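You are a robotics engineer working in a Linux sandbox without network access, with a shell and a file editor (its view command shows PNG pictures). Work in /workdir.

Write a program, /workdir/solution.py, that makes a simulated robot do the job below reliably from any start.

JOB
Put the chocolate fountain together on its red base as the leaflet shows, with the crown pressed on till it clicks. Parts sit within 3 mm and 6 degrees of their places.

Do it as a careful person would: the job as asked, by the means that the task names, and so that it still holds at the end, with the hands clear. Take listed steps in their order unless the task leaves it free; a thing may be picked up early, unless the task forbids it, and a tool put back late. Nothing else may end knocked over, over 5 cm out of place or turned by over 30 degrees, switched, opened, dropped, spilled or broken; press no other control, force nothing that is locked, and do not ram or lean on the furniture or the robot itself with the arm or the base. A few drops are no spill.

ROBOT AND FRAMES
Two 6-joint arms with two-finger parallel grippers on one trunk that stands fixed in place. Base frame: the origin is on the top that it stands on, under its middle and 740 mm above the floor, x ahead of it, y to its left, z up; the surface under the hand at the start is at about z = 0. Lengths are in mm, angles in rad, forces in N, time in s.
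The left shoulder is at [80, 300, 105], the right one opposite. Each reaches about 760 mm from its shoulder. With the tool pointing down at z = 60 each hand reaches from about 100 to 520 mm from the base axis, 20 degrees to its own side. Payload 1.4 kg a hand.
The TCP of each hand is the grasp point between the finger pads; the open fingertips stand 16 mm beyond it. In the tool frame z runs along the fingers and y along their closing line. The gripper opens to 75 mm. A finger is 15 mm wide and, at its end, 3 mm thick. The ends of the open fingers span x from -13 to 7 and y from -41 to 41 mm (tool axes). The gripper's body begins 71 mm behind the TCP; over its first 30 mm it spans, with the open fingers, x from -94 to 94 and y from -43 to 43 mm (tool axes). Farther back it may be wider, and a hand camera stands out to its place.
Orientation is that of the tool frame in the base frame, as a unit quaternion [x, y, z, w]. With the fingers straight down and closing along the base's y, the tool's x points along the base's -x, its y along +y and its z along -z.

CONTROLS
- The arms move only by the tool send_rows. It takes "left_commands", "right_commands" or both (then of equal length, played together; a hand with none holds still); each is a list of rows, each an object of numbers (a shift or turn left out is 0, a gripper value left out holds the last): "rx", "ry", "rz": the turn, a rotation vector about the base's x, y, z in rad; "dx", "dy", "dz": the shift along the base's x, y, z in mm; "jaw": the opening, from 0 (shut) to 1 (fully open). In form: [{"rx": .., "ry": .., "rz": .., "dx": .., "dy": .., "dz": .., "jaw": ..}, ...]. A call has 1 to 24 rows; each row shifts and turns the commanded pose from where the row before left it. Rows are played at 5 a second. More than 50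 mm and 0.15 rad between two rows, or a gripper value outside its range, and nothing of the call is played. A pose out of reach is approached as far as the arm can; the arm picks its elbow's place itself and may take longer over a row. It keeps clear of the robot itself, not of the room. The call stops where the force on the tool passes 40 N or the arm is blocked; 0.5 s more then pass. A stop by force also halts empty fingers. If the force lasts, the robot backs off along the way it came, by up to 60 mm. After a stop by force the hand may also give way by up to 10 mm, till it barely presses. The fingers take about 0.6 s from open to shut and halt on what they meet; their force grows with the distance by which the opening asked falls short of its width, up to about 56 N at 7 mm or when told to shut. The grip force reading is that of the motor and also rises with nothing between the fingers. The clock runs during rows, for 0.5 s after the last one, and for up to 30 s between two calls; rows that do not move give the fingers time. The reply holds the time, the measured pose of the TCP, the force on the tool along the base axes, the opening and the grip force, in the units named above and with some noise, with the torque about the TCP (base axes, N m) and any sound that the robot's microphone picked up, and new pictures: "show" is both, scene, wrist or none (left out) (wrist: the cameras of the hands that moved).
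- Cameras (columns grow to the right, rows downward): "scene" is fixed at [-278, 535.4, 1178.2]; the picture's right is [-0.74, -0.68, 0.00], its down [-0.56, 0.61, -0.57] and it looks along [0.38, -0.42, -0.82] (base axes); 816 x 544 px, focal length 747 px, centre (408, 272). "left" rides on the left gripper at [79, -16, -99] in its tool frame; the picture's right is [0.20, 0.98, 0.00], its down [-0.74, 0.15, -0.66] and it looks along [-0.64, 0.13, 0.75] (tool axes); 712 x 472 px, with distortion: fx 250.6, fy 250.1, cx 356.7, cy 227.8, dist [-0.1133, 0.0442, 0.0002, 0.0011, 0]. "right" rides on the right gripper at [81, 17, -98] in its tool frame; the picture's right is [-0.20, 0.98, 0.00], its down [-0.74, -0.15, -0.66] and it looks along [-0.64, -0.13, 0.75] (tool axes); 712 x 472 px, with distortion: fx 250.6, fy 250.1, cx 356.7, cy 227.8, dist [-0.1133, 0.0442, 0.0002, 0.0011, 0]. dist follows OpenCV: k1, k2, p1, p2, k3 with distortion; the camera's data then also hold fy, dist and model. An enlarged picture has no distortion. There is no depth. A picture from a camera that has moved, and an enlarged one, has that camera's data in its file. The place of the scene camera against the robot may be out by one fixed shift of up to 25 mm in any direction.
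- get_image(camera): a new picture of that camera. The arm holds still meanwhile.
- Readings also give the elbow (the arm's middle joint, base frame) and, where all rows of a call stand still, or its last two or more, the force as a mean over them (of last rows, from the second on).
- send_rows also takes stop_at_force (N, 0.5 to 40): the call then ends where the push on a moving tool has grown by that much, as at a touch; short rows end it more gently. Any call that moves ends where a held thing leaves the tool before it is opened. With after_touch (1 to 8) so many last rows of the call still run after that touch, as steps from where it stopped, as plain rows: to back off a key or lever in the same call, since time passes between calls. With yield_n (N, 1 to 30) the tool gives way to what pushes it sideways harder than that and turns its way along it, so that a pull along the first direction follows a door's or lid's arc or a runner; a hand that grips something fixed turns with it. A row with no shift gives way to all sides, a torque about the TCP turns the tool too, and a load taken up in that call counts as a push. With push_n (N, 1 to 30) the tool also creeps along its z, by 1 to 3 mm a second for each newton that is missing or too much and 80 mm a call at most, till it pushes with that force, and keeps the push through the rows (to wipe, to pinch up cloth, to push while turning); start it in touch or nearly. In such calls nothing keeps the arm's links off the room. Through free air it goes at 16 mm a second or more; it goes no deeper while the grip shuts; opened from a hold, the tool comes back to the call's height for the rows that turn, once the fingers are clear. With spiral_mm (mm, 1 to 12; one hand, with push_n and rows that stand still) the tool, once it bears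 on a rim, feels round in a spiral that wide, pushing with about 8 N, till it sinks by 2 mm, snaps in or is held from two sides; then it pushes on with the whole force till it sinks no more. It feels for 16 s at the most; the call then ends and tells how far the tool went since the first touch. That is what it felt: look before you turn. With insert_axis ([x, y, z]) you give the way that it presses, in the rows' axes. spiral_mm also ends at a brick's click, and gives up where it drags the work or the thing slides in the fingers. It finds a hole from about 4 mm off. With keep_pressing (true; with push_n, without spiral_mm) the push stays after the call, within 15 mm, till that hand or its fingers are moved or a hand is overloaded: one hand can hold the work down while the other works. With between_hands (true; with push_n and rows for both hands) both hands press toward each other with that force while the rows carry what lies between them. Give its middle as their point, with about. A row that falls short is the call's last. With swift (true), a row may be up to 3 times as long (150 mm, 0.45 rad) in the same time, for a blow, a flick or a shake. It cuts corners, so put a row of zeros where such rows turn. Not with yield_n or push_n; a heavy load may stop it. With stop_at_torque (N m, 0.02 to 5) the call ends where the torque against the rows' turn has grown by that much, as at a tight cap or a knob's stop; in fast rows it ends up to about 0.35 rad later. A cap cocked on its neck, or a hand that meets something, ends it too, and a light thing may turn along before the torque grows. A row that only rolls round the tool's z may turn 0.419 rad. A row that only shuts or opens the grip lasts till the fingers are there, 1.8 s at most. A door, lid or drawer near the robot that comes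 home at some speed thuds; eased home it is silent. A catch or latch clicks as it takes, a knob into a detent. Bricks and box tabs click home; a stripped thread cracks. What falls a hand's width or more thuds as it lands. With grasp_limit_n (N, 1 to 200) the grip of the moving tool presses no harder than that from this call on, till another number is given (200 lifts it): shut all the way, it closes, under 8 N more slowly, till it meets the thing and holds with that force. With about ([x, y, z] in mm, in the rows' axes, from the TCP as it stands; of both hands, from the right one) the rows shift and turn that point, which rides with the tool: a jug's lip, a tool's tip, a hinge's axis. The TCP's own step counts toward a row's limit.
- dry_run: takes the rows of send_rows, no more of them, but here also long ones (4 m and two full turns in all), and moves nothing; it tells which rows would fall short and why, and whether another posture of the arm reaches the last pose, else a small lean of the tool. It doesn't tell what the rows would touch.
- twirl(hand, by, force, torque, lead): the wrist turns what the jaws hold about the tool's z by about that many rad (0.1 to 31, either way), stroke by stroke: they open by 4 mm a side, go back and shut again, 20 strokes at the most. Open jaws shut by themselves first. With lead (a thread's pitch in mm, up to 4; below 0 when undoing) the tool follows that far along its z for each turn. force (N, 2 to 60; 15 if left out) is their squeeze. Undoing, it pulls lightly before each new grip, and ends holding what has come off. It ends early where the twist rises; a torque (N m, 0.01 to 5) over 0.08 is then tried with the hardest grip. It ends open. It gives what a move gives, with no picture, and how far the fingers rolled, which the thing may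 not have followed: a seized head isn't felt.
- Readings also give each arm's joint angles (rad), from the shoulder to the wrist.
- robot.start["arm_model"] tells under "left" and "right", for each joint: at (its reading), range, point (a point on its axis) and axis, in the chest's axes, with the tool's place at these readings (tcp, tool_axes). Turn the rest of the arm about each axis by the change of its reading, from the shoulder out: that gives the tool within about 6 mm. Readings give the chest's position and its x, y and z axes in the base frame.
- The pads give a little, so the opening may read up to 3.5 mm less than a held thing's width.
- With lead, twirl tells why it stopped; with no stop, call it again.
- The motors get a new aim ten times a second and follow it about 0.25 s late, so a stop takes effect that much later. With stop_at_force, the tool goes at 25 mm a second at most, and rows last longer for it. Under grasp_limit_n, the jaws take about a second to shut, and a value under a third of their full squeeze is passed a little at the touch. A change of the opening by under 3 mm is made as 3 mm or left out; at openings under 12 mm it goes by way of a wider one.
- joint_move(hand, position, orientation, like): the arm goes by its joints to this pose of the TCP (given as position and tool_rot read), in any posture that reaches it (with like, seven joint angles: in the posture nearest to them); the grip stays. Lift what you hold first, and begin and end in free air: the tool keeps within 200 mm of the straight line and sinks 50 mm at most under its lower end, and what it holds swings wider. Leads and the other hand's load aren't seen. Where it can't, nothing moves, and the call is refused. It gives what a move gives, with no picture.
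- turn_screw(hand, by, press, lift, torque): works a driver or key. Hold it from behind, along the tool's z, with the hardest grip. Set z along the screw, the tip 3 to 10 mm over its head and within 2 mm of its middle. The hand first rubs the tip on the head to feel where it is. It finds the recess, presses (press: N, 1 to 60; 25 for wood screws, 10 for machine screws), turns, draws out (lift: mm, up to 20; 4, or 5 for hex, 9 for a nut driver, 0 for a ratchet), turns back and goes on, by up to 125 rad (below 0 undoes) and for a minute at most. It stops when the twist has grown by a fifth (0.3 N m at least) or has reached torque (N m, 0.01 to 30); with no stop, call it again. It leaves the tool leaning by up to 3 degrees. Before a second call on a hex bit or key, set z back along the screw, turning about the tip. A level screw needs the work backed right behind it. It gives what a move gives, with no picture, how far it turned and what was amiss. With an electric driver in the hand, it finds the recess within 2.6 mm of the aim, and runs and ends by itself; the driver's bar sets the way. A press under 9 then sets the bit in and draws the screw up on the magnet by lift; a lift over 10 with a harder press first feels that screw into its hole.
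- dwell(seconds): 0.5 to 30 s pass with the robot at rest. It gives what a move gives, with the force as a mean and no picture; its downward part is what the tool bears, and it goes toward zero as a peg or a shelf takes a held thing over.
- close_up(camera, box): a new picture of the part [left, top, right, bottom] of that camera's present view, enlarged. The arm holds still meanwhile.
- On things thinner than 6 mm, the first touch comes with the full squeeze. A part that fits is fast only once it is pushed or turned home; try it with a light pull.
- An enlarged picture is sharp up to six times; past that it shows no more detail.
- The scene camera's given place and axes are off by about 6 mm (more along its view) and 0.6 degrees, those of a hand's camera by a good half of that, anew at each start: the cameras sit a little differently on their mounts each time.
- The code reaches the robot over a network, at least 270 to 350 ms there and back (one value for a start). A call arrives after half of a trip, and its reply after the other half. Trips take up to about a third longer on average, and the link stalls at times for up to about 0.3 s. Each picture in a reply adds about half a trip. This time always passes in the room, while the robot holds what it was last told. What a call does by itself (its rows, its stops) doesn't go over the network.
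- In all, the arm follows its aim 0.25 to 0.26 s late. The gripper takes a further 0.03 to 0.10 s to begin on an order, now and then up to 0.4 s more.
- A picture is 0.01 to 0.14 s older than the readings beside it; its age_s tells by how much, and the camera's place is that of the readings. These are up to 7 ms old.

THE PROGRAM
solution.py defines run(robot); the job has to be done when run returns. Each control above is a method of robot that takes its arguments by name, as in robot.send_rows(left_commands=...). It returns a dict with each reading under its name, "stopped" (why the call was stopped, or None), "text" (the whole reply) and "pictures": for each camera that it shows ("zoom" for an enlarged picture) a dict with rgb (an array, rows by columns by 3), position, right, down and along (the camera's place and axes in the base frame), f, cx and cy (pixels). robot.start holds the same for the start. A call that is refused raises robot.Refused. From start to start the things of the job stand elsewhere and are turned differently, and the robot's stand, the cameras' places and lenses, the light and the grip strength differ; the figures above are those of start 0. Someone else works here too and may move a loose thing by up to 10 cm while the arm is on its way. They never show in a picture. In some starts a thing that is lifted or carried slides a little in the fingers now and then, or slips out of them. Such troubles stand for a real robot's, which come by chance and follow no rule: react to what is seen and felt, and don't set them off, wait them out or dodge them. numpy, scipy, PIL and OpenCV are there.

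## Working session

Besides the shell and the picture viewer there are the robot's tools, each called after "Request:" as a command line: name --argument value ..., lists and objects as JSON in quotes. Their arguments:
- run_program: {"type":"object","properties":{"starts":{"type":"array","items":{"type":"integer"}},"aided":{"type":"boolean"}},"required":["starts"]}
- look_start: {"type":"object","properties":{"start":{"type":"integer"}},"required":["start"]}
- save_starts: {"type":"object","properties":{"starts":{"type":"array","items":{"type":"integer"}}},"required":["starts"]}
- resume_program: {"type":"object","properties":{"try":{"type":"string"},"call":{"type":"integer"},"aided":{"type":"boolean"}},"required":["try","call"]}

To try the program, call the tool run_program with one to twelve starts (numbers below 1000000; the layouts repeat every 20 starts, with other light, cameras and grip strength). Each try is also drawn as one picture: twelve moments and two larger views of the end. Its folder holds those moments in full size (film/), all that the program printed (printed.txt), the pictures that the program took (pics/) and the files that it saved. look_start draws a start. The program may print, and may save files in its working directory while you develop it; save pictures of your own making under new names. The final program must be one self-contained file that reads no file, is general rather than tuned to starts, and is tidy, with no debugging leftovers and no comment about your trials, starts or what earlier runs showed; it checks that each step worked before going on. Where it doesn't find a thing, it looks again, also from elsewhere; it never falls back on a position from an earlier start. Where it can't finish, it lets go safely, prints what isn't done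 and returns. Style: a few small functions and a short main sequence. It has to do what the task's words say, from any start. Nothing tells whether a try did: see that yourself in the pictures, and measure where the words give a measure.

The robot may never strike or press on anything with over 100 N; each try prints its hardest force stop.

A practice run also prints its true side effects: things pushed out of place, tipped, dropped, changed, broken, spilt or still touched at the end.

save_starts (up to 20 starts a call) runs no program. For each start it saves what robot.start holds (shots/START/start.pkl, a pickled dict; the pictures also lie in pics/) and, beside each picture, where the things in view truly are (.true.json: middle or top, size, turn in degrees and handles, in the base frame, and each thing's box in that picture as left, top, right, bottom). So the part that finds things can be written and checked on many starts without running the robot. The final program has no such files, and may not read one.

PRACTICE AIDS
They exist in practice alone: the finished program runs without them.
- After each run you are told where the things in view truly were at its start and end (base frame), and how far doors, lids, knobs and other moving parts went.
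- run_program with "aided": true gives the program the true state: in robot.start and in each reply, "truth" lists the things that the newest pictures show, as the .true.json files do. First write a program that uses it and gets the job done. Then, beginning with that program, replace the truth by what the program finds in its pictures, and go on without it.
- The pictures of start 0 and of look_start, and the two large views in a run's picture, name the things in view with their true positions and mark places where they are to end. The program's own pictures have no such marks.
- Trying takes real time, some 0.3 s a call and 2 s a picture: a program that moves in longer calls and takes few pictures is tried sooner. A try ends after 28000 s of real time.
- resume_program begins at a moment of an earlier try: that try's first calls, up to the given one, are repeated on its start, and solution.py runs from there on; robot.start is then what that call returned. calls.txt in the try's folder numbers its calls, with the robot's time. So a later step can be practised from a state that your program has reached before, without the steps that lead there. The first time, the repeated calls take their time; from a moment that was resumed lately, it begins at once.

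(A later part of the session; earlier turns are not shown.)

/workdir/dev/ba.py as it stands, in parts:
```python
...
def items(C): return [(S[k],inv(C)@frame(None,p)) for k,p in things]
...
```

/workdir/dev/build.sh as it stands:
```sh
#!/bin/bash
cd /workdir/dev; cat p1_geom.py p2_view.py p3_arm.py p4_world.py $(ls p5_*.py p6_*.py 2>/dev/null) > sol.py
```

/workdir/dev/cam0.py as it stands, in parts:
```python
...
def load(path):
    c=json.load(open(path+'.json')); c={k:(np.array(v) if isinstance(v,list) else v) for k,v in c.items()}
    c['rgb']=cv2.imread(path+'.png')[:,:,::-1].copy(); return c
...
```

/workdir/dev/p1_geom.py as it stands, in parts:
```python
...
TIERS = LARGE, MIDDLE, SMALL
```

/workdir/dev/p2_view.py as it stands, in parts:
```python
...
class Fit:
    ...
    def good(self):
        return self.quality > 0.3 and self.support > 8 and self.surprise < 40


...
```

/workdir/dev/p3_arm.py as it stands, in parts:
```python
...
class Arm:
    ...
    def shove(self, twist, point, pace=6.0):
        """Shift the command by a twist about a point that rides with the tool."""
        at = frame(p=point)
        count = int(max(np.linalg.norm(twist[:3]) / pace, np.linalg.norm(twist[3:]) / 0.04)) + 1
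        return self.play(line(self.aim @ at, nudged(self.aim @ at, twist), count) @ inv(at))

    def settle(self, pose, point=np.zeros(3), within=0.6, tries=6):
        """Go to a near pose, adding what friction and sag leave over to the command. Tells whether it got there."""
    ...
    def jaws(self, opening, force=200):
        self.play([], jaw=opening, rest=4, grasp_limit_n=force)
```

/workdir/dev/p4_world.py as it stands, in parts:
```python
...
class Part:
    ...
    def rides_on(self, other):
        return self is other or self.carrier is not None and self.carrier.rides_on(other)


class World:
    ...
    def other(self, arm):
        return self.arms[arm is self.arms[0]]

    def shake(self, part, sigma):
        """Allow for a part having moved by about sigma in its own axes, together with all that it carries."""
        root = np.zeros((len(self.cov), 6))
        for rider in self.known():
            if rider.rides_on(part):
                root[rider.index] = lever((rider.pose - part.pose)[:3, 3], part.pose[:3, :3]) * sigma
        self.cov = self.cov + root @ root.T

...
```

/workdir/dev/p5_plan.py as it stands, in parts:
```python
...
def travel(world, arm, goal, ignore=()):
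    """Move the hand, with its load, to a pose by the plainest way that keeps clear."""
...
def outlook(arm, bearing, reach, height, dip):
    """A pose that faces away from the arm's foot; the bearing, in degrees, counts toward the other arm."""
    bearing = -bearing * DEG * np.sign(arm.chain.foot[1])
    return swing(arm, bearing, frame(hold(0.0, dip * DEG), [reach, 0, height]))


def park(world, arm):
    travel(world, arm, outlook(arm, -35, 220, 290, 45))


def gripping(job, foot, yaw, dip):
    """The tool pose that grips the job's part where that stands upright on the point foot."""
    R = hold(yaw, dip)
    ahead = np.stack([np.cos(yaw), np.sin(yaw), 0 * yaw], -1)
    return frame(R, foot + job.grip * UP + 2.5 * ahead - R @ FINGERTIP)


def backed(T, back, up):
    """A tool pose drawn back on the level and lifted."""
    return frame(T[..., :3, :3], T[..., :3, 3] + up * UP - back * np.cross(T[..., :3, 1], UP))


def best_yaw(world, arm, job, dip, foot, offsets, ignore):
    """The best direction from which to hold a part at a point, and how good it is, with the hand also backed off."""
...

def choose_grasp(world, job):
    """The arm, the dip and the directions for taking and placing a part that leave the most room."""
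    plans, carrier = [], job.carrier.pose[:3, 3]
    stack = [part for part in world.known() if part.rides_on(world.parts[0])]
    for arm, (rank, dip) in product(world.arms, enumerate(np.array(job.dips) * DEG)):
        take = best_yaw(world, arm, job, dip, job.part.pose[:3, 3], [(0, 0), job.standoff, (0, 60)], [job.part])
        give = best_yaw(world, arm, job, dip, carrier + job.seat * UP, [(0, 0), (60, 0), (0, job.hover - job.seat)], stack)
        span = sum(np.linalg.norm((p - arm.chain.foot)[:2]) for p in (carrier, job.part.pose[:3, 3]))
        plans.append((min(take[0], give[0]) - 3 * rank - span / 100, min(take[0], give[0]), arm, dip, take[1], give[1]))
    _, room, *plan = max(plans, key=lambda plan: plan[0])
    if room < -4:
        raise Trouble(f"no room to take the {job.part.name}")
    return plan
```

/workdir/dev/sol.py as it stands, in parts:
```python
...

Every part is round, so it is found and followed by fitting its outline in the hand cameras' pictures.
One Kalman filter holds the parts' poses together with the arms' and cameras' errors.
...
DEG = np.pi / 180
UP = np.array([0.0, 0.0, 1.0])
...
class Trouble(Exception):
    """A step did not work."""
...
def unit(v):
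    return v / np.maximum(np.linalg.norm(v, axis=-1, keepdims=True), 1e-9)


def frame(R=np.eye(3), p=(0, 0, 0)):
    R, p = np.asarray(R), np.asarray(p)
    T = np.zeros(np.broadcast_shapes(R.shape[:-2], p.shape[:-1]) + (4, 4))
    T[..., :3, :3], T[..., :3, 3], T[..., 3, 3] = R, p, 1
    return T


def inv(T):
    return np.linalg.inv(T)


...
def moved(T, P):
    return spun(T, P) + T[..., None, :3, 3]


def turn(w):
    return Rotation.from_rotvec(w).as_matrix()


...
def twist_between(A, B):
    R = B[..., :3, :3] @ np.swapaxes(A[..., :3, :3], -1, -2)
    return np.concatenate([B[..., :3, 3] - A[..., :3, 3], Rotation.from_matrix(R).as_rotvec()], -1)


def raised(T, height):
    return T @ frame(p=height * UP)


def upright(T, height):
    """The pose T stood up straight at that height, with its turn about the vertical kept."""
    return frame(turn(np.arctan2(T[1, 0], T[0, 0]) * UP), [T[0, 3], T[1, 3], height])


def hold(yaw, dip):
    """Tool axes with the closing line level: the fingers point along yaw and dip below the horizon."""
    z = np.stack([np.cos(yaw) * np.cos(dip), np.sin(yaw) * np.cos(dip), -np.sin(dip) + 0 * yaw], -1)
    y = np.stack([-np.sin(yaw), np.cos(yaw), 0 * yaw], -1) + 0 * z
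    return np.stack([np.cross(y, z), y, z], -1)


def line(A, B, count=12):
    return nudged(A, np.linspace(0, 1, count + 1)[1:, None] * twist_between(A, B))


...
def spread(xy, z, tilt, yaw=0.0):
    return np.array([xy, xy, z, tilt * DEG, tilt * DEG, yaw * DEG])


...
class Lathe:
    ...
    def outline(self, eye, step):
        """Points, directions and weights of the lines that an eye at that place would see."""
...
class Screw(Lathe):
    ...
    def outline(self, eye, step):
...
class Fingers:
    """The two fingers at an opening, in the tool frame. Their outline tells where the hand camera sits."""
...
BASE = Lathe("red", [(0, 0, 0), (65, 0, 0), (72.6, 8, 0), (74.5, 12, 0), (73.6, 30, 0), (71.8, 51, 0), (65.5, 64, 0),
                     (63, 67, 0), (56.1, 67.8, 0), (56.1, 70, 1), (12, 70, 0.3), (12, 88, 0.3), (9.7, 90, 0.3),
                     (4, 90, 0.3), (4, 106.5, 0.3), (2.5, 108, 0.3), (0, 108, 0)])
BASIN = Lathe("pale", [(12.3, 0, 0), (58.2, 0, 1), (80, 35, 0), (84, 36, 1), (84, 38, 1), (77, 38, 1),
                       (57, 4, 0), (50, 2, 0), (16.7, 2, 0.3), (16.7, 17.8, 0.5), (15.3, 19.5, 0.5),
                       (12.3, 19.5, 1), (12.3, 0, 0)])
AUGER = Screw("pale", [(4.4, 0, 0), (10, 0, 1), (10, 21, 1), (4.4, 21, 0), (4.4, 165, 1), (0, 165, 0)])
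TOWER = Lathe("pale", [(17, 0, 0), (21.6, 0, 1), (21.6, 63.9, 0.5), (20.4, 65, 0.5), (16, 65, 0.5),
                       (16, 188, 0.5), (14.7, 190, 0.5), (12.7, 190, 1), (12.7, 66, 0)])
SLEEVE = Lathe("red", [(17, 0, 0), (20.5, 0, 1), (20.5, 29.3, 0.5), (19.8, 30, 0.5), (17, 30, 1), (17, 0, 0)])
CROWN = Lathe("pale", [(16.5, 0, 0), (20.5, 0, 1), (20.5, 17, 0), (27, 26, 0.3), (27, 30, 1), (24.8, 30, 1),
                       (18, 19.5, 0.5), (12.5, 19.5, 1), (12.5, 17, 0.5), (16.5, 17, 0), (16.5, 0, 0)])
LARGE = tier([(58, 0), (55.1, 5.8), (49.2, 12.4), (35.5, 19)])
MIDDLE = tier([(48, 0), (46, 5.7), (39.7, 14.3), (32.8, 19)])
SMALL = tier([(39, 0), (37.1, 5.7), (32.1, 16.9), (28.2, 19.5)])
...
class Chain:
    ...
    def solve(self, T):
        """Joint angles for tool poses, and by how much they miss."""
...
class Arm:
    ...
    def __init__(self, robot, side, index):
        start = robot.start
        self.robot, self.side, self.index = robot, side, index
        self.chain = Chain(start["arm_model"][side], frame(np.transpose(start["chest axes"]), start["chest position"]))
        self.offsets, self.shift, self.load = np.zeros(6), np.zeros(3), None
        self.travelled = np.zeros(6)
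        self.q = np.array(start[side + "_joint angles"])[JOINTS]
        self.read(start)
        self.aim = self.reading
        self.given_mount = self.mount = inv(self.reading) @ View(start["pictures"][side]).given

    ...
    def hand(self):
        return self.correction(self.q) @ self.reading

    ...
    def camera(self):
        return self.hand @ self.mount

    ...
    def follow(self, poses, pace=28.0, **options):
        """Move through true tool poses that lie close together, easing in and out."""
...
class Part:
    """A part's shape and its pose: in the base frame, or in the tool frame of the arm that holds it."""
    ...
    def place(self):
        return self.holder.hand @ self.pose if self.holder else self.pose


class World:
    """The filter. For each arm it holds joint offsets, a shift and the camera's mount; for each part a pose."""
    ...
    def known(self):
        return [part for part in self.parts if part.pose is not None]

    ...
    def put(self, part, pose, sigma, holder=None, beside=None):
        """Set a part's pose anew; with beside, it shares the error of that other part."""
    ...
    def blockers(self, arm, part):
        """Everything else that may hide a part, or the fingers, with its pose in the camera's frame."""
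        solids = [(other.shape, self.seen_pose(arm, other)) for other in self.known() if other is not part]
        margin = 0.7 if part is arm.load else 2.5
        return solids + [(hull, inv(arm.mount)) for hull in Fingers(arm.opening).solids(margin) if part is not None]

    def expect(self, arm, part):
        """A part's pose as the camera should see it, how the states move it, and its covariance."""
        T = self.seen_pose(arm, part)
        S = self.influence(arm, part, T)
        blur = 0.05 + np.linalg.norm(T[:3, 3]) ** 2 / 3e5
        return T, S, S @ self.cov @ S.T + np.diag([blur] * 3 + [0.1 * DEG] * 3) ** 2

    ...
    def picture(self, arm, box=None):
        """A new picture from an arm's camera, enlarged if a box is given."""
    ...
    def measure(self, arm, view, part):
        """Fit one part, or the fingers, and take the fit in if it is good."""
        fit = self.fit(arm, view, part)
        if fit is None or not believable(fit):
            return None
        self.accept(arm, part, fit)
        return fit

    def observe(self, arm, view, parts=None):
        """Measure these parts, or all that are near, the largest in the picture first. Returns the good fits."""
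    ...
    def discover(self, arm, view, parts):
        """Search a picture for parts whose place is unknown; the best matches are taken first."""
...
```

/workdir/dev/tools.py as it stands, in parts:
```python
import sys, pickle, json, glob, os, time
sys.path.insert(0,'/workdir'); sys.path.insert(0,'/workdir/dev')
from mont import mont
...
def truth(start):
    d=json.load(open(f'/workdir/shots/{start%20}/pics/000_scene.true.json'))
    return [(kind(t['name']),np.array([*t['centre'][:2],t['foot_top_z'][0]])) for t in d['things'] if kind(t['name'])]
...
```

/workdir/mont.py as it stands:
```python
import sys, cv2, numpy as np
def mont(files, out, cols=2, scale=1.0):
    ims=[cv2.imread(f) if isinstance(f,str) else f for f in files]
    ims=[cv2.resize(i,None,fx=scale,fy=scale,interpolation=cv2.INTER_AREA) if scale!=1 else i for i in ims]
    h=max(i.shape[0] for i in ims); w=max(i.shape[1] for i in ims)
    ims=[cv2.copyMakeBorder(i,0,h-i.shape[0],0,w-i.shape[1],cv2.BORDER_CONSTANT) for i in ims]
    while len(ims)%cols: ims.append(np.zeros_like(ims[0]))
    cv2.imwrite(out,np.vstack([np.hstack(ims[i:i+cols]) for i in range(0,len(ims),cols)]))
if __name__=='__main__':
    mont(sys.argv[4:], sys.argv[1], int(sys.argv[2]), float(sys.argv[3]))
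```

```bash
cd /workdir/dev; cat > p6_job.py <<'E'


# ---------------------------------------------------------------- the job

# grip: height of the fingertips above the part's foot. standoff: (back, up) from where the hand comes in.
# hover, entry, seat: heights of the foot on the carrier before lowering, where the narrow fit begins, and at home.
Job = namedtuple("Job", "part carrier grip width opening dips standoff hover entry seat")
FROM_ABOVE, FROM_BEHIND = (20, 75), (75, 10)
OUTLOOKS = [(0, 185, 220, 69), (45, 185, 220, 69), (45, 220, 265, 56), (0, 220, 265, 56), (-35, 185, 220, 69),
            (-35, 220, 265, 56), (22, 250, 245, 66), (70, 200, 245, 62), (-60, 200, 245, 62), (20, 300, 280, 56)]


def leaflet():
    """The base, and the steps of the leaflet in their order."""
    base, tower = Part("base", BASE, floor=0.0), Part("tower", TOWER)
    return base, [
        Job(Part("basin", BASIN), base, 6, 33.4, 62, (42, 39), FROM_ABOVE, 135, 90, 70),
        Job(Part("auger", AUGER), base, 78, 23, 52, (36, 31), FROM_BEHIND, 125, 108, 90),
        Job(tower, base, 80, 32, 62, (29, 25, 20), FROM_BEHIND, 268, 89.5, 72),
        Job(Part("large tier", LARGE), tower, 27, 41, 70, (33,), FROM_ABOVE, 214, 172, 47),
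        Job(Part("first sleeve", SLEEVE), tower, 19, 41, 66, (37,), FROM_ABOVE, 205, 190, 81),
        Job(Part("middle tier", MIDDLE), tower, 26, 41, 70, (37, 34), FROM_ABOVE, 211, 172, 93),
        Job(Part("second sleeve", SLEEVE), tower, 16, 41, 66, (41, 38), FROM_ABOVE, 205, 190, 127),
        Job(Part("small tier", SMALL), tower, 26, 41, 70, (37, 34), FROM_ABOVE, 208, 172, 139),
        Job(Part("crown", CROWN), tower, 21, 54, 75, (52, 47, 42, 37), FROM_ABOVE, 205, 190, 173)]


def wake(world):
    """Lift both hands above the parts, and find from its own fingers where each camera sits."""
    for arm in world.arms:
        arm.follow(line(arm.hand, frame(hold(0.0, 45 * DEG), arm.hand[:3, 3] + [10, 0, 170])))
    for arm in world.arms:
        for bearing in (0, -20, 20, -40):
            travel(world, arm, outlook(arm, bearing, 220, 265, 56))
            fingers = Fingers(arm.opening).outline(None, 10)[0]
            if world.measure(arm, world.picture(arm, moved(arm.hand, fingers)), None):
                break


def survey(world, needed):
    """Look round with both hands until these parts are found."""
    for some in (OUTLOOKS[:2], OUTLOOKS[2:5], OUTLOOKS[5:]):
        for arm, where in product(world.arms, some):
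            if all(part.pose is not None for part in needed):
                return
            if where is some[0]:
                park(world, world.other(arm))
            travel(world, arm, outlook(arm, *where))
            view = world.picture(arm)
            world.observe(arm, view)
            world.discover(arm, view)
    lost = [part.name for part in needed if part.pose is None]
    if lost:
        raise Trouble("cannot find the " + ", ".join(lost))


def span(part, low, high, radius=None):
    """Points round a stretch of a part's axis, in the base frame."""
    radius = radius or part.shape.radius
    return moved(part.place, np.array([[radius * np.cos(a), radius * np.sin(a), z]
                                       for z in (low, high) for a in np.arange(8) * np.pi / 4]))


def sight(world, arm, parts, points=None):
    """Measure in a new picture; a part that isn't where expected is sought a little wider. True if all are seen."""
    view = world.picture(arm, points)
    seen = world.observe(arm, view)
    for part in parts:
        if part not in seen:
            cov = world.cov
            world.shake(part, spread(6, 8, 5, 10 * (part.shape.loose_yaw > 1)) if part.holder else spread(10, 1, 0.5))
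            if not world.measure(arm, view, part):
                world.cov = cov
                return False
    return True


def take(world, job, arm, dip, yaw):
    """Close in on a part, looking at each stage, then grip and lift it. Tells whether it is held."""
    part = job.part

    def stage(share):
        return backed(gripping(job, part.pose[:3, 3], yaw, dip), *(share * np.array(job.standoff)))

    park(world, world.other(arm))
    arm.jaws(job.opening)
    travel(world, arm, stage(1))
    for share in (1, 0.4, 0):
        arm.settle(stage(share), within=1.5, tries=2)
        world.shake(part, spread(1.5, 0.1, 0.1, 0.1))
        if not sight(world, arm, [part], None if share == 1 else span(part, 0, job.grip + 30)):
            arm.follow(line(arm.hand, stage(1)))
            part.pose = None
            return False
    arm.settle(stage(0), FINGERTIP)
    arm.jaws(0, 200)
    in_hand = inv(arm.hand) @ part.pose
    world.put(part, in_hand, spread(1.5, 1, 1.5, part.shape.loose_yaw / 3), holder=arm)
    arm.load = part
    for _ in range(5):
        arm.shove(np.r_[8 * UP, 0, 0, 0], FINGERTIP, 3)
    return holds(world, arm, job)


def holds(world, arm, job):
    world.shake(job.part, spread(0.5, 1, 1, job.part.shape.loose_yaw / 10))
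    return abs(arm.opening - job.width) < 7 and sight(world, arm, [job.part], span(job.part, 0, job.grip + 25))


class Fitting:
    """Brings a held part down its carrier's axis."""

    def __init__(self, world, job, arm, dip, yaw):
        self.world, self.job, self.arm, self.axes = world, job, arm, hold(yaw, dip)
        self.bias = np.zeros(3)

    def pose(self, height):
        """The tool pose that has the part's foot at that height on the axis."""
        held, carrier = self.job.part.pose, self.job.carrier.pose
        R = turn(np.cross(self.axes @ held[:3, 2], carrier[:3, 2])) @ self.axes
        return frame(R, raised(carrier, height)[:3, 3] + self.bias - R @ held[:3, 3])

    @property
    def point(self):
        return raised(self.job.part.pose, 18 * (self.job.part.shape in TIERS))[:3, 3]

    @property
    def height(self):
        return (inv(self.job.carrier.pose) @ self.job.part.place)[2, 3]

    def align(self, height, within):
        """Hold the part at a height, and correct by sight till it is on the axis."""
        world, job, arm = self.world, self.job, self.arm
        for _ in range(4):
            arm.settle(self.pose(height), self.point, within)
            world.shake(job.part, spread(0.2, 0.3, 0.3, job.part.shape.loose_yaw / 20))
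            points = np.vstack([span(job.part, 0, min(job.grip + 12, 60)), span(job.carrier, height - 55, height, 25)])
            if not sight(world, arm, [job.part], points):
                raise Trouble(f"lost sight of the {job.part.name}")
            if np.linalg.norm(arm.miss(self.pose(height), self.point)[:2]) < within + 0.2:
                break
        arm.settle(self.pose(height), self.point, within)

    def lower(self, end, step, steer, limit):
        """Go down in steps; stop where the hand falls behind its command by limit. True if it got there."""
        arm, start = self.arm, self.height
        least, last = np.inf, self.pose(start)
        for height in np.linspace(start, end, int(np.ceil(abs(start - end) / step)) + 1)[1:]:
            miss = arm.miss(self.pose(height), self.point)
            if not steer:
                miss = np.r_[(miss - arm.miss(last, self.point))[:2], miss[2], 0, 0, 0]
            last = self.pose(height)
            reply = arm.shove(miss * [1, 1, 1, 0.3, 0.3, 0.3], self.point, step / 2)
            lag = (arm.reading - arm.aim)[2, 3]
            least = min(least, lag)
            if reply["stopped"] or lag - least > limit:
                return False
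        return self.height < end + 2.5


def put_on(world, job, arm, dip, yaw):
    """Thread the held part on and lower it to its seat."""
    fitting, base = Fitting(world, job, arm, dip, yaw), world.parts[0]
    travel(world, arm, backed(fitting.pose(job.hover + 10), 45, 0))
    world.shake(base, spread(1.5, 0.1, 0.1))
    world.shake(job.carrier, spread(0.1, 0.1, 0.7 * (job.carrier is not base)))
    if not (holds(world, arm, job) and sight(world, arm, [job.carrier])):
        raise Trouble("lost")
    ahead = np.array([np.cos(yaw), np.sin(yaw), 0])
    for forward, aside in ((0, 0), (1.3, 0), (-1.3, 0), (0, 1.3), (0, -1.3), (2.6, 0), (-2.6, 0)):
        fitting.bias = forward * ahead + aside * np.cross(UP, ahead)
        fitting.align(job.hover, 1.0)
        if fitting.lower(job.entry + 6, 8, True, 8):
            fitting.align(job.entry + 5, 0.4)
            if fitting.lower(job.entry - 3, 2, True, 6) and fitting.lower(max(job.seat, job.entry - 12), 3, False, 8):
                break
    else:
        raise Trouble(f"the {job.part.name} does not go on")
    fitting.lower(job.seat, 7, False, 10)
    return fitting


def let_go(world, job, arm):
    """Open, draw back, and see whether the part sits at its place."""
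    part = job.part
    arm.jaws(job.opening)
    arm.load = None
    seat = raised(job.carrier.pose, job.seat)
    if part.shape.loose_yaw > 1:
        seat = upright(part.place, seat[2, 3]) + frame(0 * np.eye(3), seat[:3, 3] - part.place[:3, 3]) * [[1], [1], [0], [0]]
    world.put(part, seat, spread(0.5, 3, 1.2, part.shape.loose_yaw / 2), carrier=job.carrier)
    arm.follow(line(arm.hand, backed(arm.hand, *(FROM_ABOVE if part.shape is BASIN else (45, 12)))), pace=10)
    sight(world, arm, [])
    seen = sight(world, arm, [part], span(part, -10, min(part.shape.height, 120)))
    sits = inv(job.carrier.pose) @ part.pose
    return seen and abs(sits[2, 3] - job.seat) < 2.5 and sits[2, 2] > np.cos(5 * DEG)


def assemble(world, job):
    for _ in range(4):
        survey(world, [job.part])
        arm, dip, take_yaw, give_yaw = choose_grasp(world, job)
        if take(world, job, arm, dip, take_yaw):
            put_on(world, job, arm, dip, give_yaw)
            if not let_go(world, job, arm):
                raise Trouble(f"the {job.part.name} is not seated")
            if job.part.shape is TOWER:
                world.parts[2].covered = True
            return
        if arm.load:
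            raise Trouble("not held")
    raise Trouble(f"cannot take the {job.part.name}")


def run(robot):
    base, jobs = leaflet()
    world = World(robot, [base] + [job.part for job in jobs])
    wake(world)
    survey(world, world.parts)
    for job in jobs:
        assemble(world, job)
    for arm in world.arms:
        park(world, arm)
E
cat > harness.py <<'E'
"""dev wrapper: logs calls, fits and snapshots"""
import sys, pickle, time, traceback, os, copy
sys.path.insert(0,'/workdir/dev')
import numpy as np
import sol as S
np.set_printoptions(precision=1,suppress=True,linewidth=220)
LOG=open('log.txt','w'); REC=[]; CALLS=[]; ST=dict(call=0,pic=0,t=0.0)
def say(*a): print(f"[{ST['call']}]",*a,file=LOG,flush=True)
class Spy:
    def __init__(s,r): s._r=r; s.start=r.start; s.Refused=r.Refused
    def __getattr__(s,n):
        f=getattr(s._r,n)
        def g(**k):
            ST['call']+=1; r=f(**k); ST['pic']+=len(r.get('pictures') or {})
            CALLS.append((ST['call'],n,k,{a:b for a,b in r.items() if a!='pictures'}))
            if r.get('stopped'): say('STOPPED',r['stopped'])
            for l in r.get('text','').split('\n'):
                if any(w in l.lower() for w in ('sound','click','thud','heard','slip','left the')): say('TEXT',l)
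            return r
        return g
    def __getstate__(s): return {}
    def __setstate__(s,d): s.__dict__['_r']=None
def desc(f): return 'None' if not f or not f.quality else f'q{f.quality:.2f} n{f.support:.0f} t{f.tint:.2f} s{f.surprise:.0f} sh{f.share:.2f}'
def wrap(o,n,before=None,after=None):
    f=getattr(o,n)
    def g(*a,**k):
        c=before(*a,**k) if before else None
        r=f(*a,**k)
        if after: after(r,c,*a,**k)
        return r
    setattr(o,n,g)
def sc(t): return np.asarray(t)*[1,1,1,57.3,57.3,57.3]
def b_fit(W,arm,view,part):
    T,_,cov=W.expect(arm,part); return dict(pic=ST['pic'],call=ST['call'],name=part.name if part else 'fingers',shape=part.shape if part else S.Fingers(arm.opening),T0=T,cov=cov,others=W.blockers(arm,part),cam=arm.camera,held=bool(part and part.holder),side=arm.side,q=arm.q,mount=arm.mount)
def a_fit(f,c,W,arm,view,part):
    c['fit']=f; REC.append(c)
    if f and f.quality:
        d=S.twist_between(c['T0'],f.pose); R=arm.camera[:3,:3]; h=S.unit(R[:,2]*[1,1,0]); B=np.array([h,np.cross(S.UP,h),S.UP])@R
        say(f"    fit p{ST['pic']} {arm.side[0]} {c['name']}{'*' if c['held'] else ''} {desc(f)} {'ok' if f.good() else 'BAD'} d",sc(np.r_[B@d[:3],B@d[3:]]),'sd',np.sqrt(np.diag(B@c['cov'][:3,:3]@B.T)),'at',(arm.camera@f.pose)[:3,3])
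wrap(S.World,'fit',b_fit,a_fit)
def rel(F):
    T=S.inv(F.job.carrier.pose)@F.job.part.place; p=S.inv(F.job.carrier.pose)@F.arm.hand@np.append(F.point,1)
    return f"h {T[2,3]:.1f} off {p[:2]} tilt {T[:2,2]*57.3} lag {sc(S.twist_between(F.arm.aim,F.arm.reading))} F {F.arm.force}"
CUR=dict(F=None)
def b_lower(F,*a): CUR['F']=F; say('  lower',a)
def a_lower(r,c,F,*a): CUR['F']=None; say('  lowered',r,rel(F))
wrap(S.Fitting,'lower',b_lower,a_lower)
wrap(S.Fitting,'align',lambda F,*a:say('  align',a,'bias',F.bias),lambda r,c,F,*a:say('  aligned',rel(F)))
wrap(S.Arm,'shove',None,lambda r,c,*a,**k: say('     step',rel(CUR['F'])) if CUR['F'] else None)
wrap(S.Arm,'jaws',None,lambda r,c,arm,*a,**k: say('  jaws',arm.side,a,'->',arm.opening,CALLS[-1][3].get(arm.side+'_grip_force')))
wrap(S,'choose_grasp',None,lambda r,c,W,job: say('plan',job.part.name,r[0].side,np.array(r[1:])*57.3,job.part.pose[:3,3]))
wrap(S,'travel',None,lambda r,c,W,arm,goal,*a: say('  travelled',arm.side,goal[:3,3],'miss',(arm.hand-goal)[:3,3]))
def a_letgo(r,c,W,job,arm):
    T=S.inv(job.carrier.pose)@job.part.pose; say('LETGO',job.part.name,r,'rel',T[:3,3],'tilt',T[:2,2]*57.3,'world',job.part.pose[:3,3],job.part.pose[:2,2]*57.3)
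wrap(S,'let_go',None,a_letgo)
wrap(S,'take',None,lambda r,c,W,job,arm,*a: say('TAKE',job.part.name,r,arm.opening, '' if not arm.load else (job.part.pose[:3,3],job.part.place[:2,2]*57.3)))
def snap(tag,*objs):
    pickle.dump((ST['call'],objs),open(f'snap_{tag}.pkl','wb')); say('SNAP',tag)
def b_assemble(W,job): snap(W.parts.index(job.part),W,ST['jobs'])
wrap(S,'assemble',b_assemble)
def a_leaflet(r,c): ST['jobs']=r[1]
wrap(S,'leaflet',None,a_leaflet)
SHAPES={n:getattr(S,n) for n in 'BASE BASIN AUGER TOWER SLEEVE CROWN LARGE MIDDLE SMALL'.split()}
def restore(path,robot):
    call,objs=pickle.load(open(path,'rb')); W=objs[0]; W.robot=robot
    for a in W.arms: a.robot=robot
    base,jobs=S.leaflet()
    for p,n in zip(W.parts,[base]+[j.part for j in jobs]): p.shape=n.shape
    jobs=[j._replace(part=W.parts[k+1],carrier=W.parts[0] if j.carrier is base else W.parts[3]) for k,j in enumerate(jobs)]
    ST['jobs']=jobs; ST['call']=call
    return W,jobs,objs[2:]
def go(robot,main=None):
    t=time.time(); c=time.process_time()
    try: (main or S.run)(Spy(robot))
    except Exception as e:
        say(traceback.format_exc()); print('FAILED',repr(e)[:200])
    finally:
        pickle.dump((REC,CALLS),open('rec.pkl','wb')); print('real',round(time.time()-t),'cpu',round(time.process_time()-c),'pics',ST['pic'])
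E
cat > /workdir/solution.py <<'E'
import sys; sys.path.insert(0,'/workdir/dev')
import harness
def run(robot): harness.go(robot)
E
bash build.sh; cat > t_plan.py <<'E'
from tools import *
from sol import *
import sol as S
for st in range(20):
    start=pickle.load(open(f'/workdir/shots/{st}/start.pkl','rb'))
    class R: pass
    R.start=start; base,jobs=leaflet(); W=World(R,[base]+[j.part for j in jobs]); tr=truth(st)
    for p in W.parts:
        k=[i for i,(n,x) in enumerate(tr) if n in p.name][0]; W.put(p,frame(p=tr.pop(k)[1]),spread(1,1,1))
    for a in W.arms: a.reading=outlook(a,-35,220,290,45); a.q=a.chain.solve(a.reading)[0]
    out=[]; t=time.time()
    for j in jobs:
        try:
            arm,dip,y0,y1=choose_grasp(W,j); stack=[p for p in W.known() if p.rides_on(base)]
            s0=best_yaw(W,arm,j,dip,j.part.pose[:3,3],[(0,0),j.standoff,(0,60)],[j.part])[0]; s1=best_yaw(W,arm,j,dip,j.carrier.pose[:3,3]+j.seat*UP,[(0,0),(60,0),(0,j.hover-j.seat)],stack)[0]
            out.append(f'{arm.side[0]}{dip/DEG:.0f}:{s0:.0f}/{s1:.0f}')
        except Trouble as e: out.append('XXX')
        W.put(j.part,raised(j.carrier.pose,j.seat),spread(1,1,1),carrier=j.carrier)
    print(st,int(base.pose[1,3]),' '.join(out),f'{time.time()-t:.1f}s')
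E
python3 t_plan.py
```

```text
0 -50 l42:24/25 r36:21/25 r29:22/25 r33:22/25 r37:10/25 r37:21/25 r41:25/25 l37:22/25 l47:21/25 0.7s
1 -50 l42:25/25 r36:21/25 r29:22/25 r33:22/25 r37:10/25 r37:21/25 r41:25/25 l37:22/25 l47:21/25 0.7s
2 200 l42:25/22 r36:24/25 l29:12/22 l33:23/22 l37:22/23 l37:23/25 l41:25/25 l37:25/25 l52:25/24 0.8s
3 -50 l42:23/25 r36:21/25 r29:22/25 r33:22/25 r37:10/25 r37:21/25 r41:25/25 l37:22/25 l47:21/25 0.7s
4 -50 l42:25/25 r36:21/25 r29:22/25 r33:22/25 r37:10/25 r37:21/25 r41:25/25 l37:22/25 l47:21/25 0.7s
5 150 l42:23/22 r36:23/25 r29:24/25 r33:22/25 r37:20/25 r37:25/25 r41:25/25 l37:25/25 l52:25/25 0.8s
6 -50 l42:24/25 r36:21/25 r29:22/25 r33:22/25 r37:10/25 r37:21/25 r41:25/25 l37:22/25 l47:21/25 0.7s
7 150 l42:23/22 r36:23/25 r29:24/25 r33:22/25 r37:20/25 r37:25/25 r41:25/25 l37:25/25 l52:25/25 0.8s
8 100 l42:23/24 r36:25/25 r29:21/25 r33:21/25 r37:16/25 r37:25/25 r41:25/25 l37:24/25 l52:24/25 0.8s
9 -50 l42:24/25 r36:21/25 r29:22/25 r33:22/25 r37:10/25 r37:21/25 r41:25/25 l37:22/25 l47:21/25 0.7s
10 -50 l42:23/25 r36:21/25 r29:22/25 r33:22/25 r37:10/25 r37:21/25 r41:25/25 l37:23/25 l47:21/25 0.7s
11 -50 l42:25/25 r36:21/25 r29:22/25 r33:22/25 r37:10/25 r37:21/25 r41:25/25 l37:22/25 l47:21/25 0.7s
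12 -50 l42:25/25 r36:21/25 r29:22/25 r33:22/25 r37:11/25 r37:21/25 r41:25/25 l37:22/25 l47:21/25 0.7s
13 200 l42:25/22 r36:24/25 l29:12/22 l33:23/22 l37:22/23 l37:23/25 l41:25/25 l37:25/25 l52:25/24 0.7s
14 -50 l42:25/25 r36:21/25 r29:22/25 r33:22/25 r37:11/25 r37:21/25 r41:25/25 l37:22/25 l47:21/25 0.7s
15 100 l42:22/23 r36:25/25 r29:21/25 r33:21/25 r37:16/25 r37:25/25 r41:25/25 l37:24/25 l52:23/25 0.8s
16 -50 l42:25/25 r36:21/25 r29:22/25 r33:22/25 r37:10/25 r37:21/25 r41:25/25 l37:22/25 l47:21/25 0.7s
17 150 l42:24/22 r36:23/25 r29:24/25 r33:22/25 r37:20/25 r37:25/25 r41:25/25 l37:25/25 l52:25/25 0.8s
18 150 l42:23/22 r36:23/25 r29:24/25 r33:22/25 r37:20/25 r37:25/25 r41:25/25 l37:25/25 l52:25/25 0.8s
19 -50 l42:25/25 r36:21/25 r29:22/25 r33:22/25 r37:10/25 r37:21/25 r41:25/25 l37:22/25 l47:21/25 0.7s
```

Request:
run_program --starts '[8]' --aided true

```text
start 8: the program ran to its end; ended at 224 s after 139 calls; force stops 1, the hardest at 47 N; side effects: cf auger is still touched; picture: runs/009_start8/film.png
truly, at the start (base frame, mm): red fountain base middle [290.0, 100.0, 54.0], turned -90.0 degrees; steel fountain basin middle [318.0, 333.0, 24.0], turned -176.0 degrees; white spiral auger middle [375.0, -140.0, 88.0], turned 180.0 degrees; cream fountain tower middle [375.0, -63.0, 100.0], turned -180.0 degrees; large steel tier middle [260.0, -253.0, 22.0], turned -180.0 degrees; red spacer sleeve middle [375.0, -215.0, 20.0], turned -180.0 degrees; middle steel tier middle [258.0, -100.0, 22.0], turned -180.0 degrees; red spacer sleeve middle [375.0, -288.0, 20.0], turned 180.0 degrees; small steel tier middle [362.0, 496.0, 22.0], turned -176.0 degrees; cream fountain crown middle [248.0, 489.0, 20.0], turned -176.0 degrees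; brown basin tray middle [314.0, 393.0, 7.0], turned -176.0 degrees; brown tower tray middle [300.0, -175.0, 12.0], turned -180.0 degrees; fountain leaflet middle [563.0, 124.0, 133.0], turned -91.0 degrees
truly, at the end (base frame, mm): red fountain base middle [290.0, 100.0, 54.0], turned -90.0 degrees; steel fountain basin middle [289.0, 100.0, 89.0], turned 149.0 degrees; white spiral auger middle [261.0, 141.0, 214.0], turned 136.0 degrees; cream fountain tower middle [375.0, -63.0, 100.0], turned -180.0 degrees; large steel tier middle [260.0, -253.0, 22.0], turned -180.0 degrees; red spacer sleeve middle [375.0, -215.0, 20.0], turned -180.0 degrees; middle steel tier middle [258.0, -100.0, 22.0], turned -180.0 degrees; red spacer sleeve middle [375.0, -288.0, 20.0], turned -180.0 degrees; small steel tier middle [362.0, 496.0, 22.0], turned -176.0 degrees; cream fountain crown middle [248.0, 489.0, 20.0], turned -176.0 degrees; fountain leaflet middle [563.0, 124.0, 133.0], turned -91.0 degrees; brown basin tray middle [314.0, 393.0, 7.0], turned -176.0 degrees; brown tower tray middle [300.0, -175.0, 12.0], turned -180.0 degrees
FAILED Trouble('lost')
real 244 cpu 27 pics 34
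```

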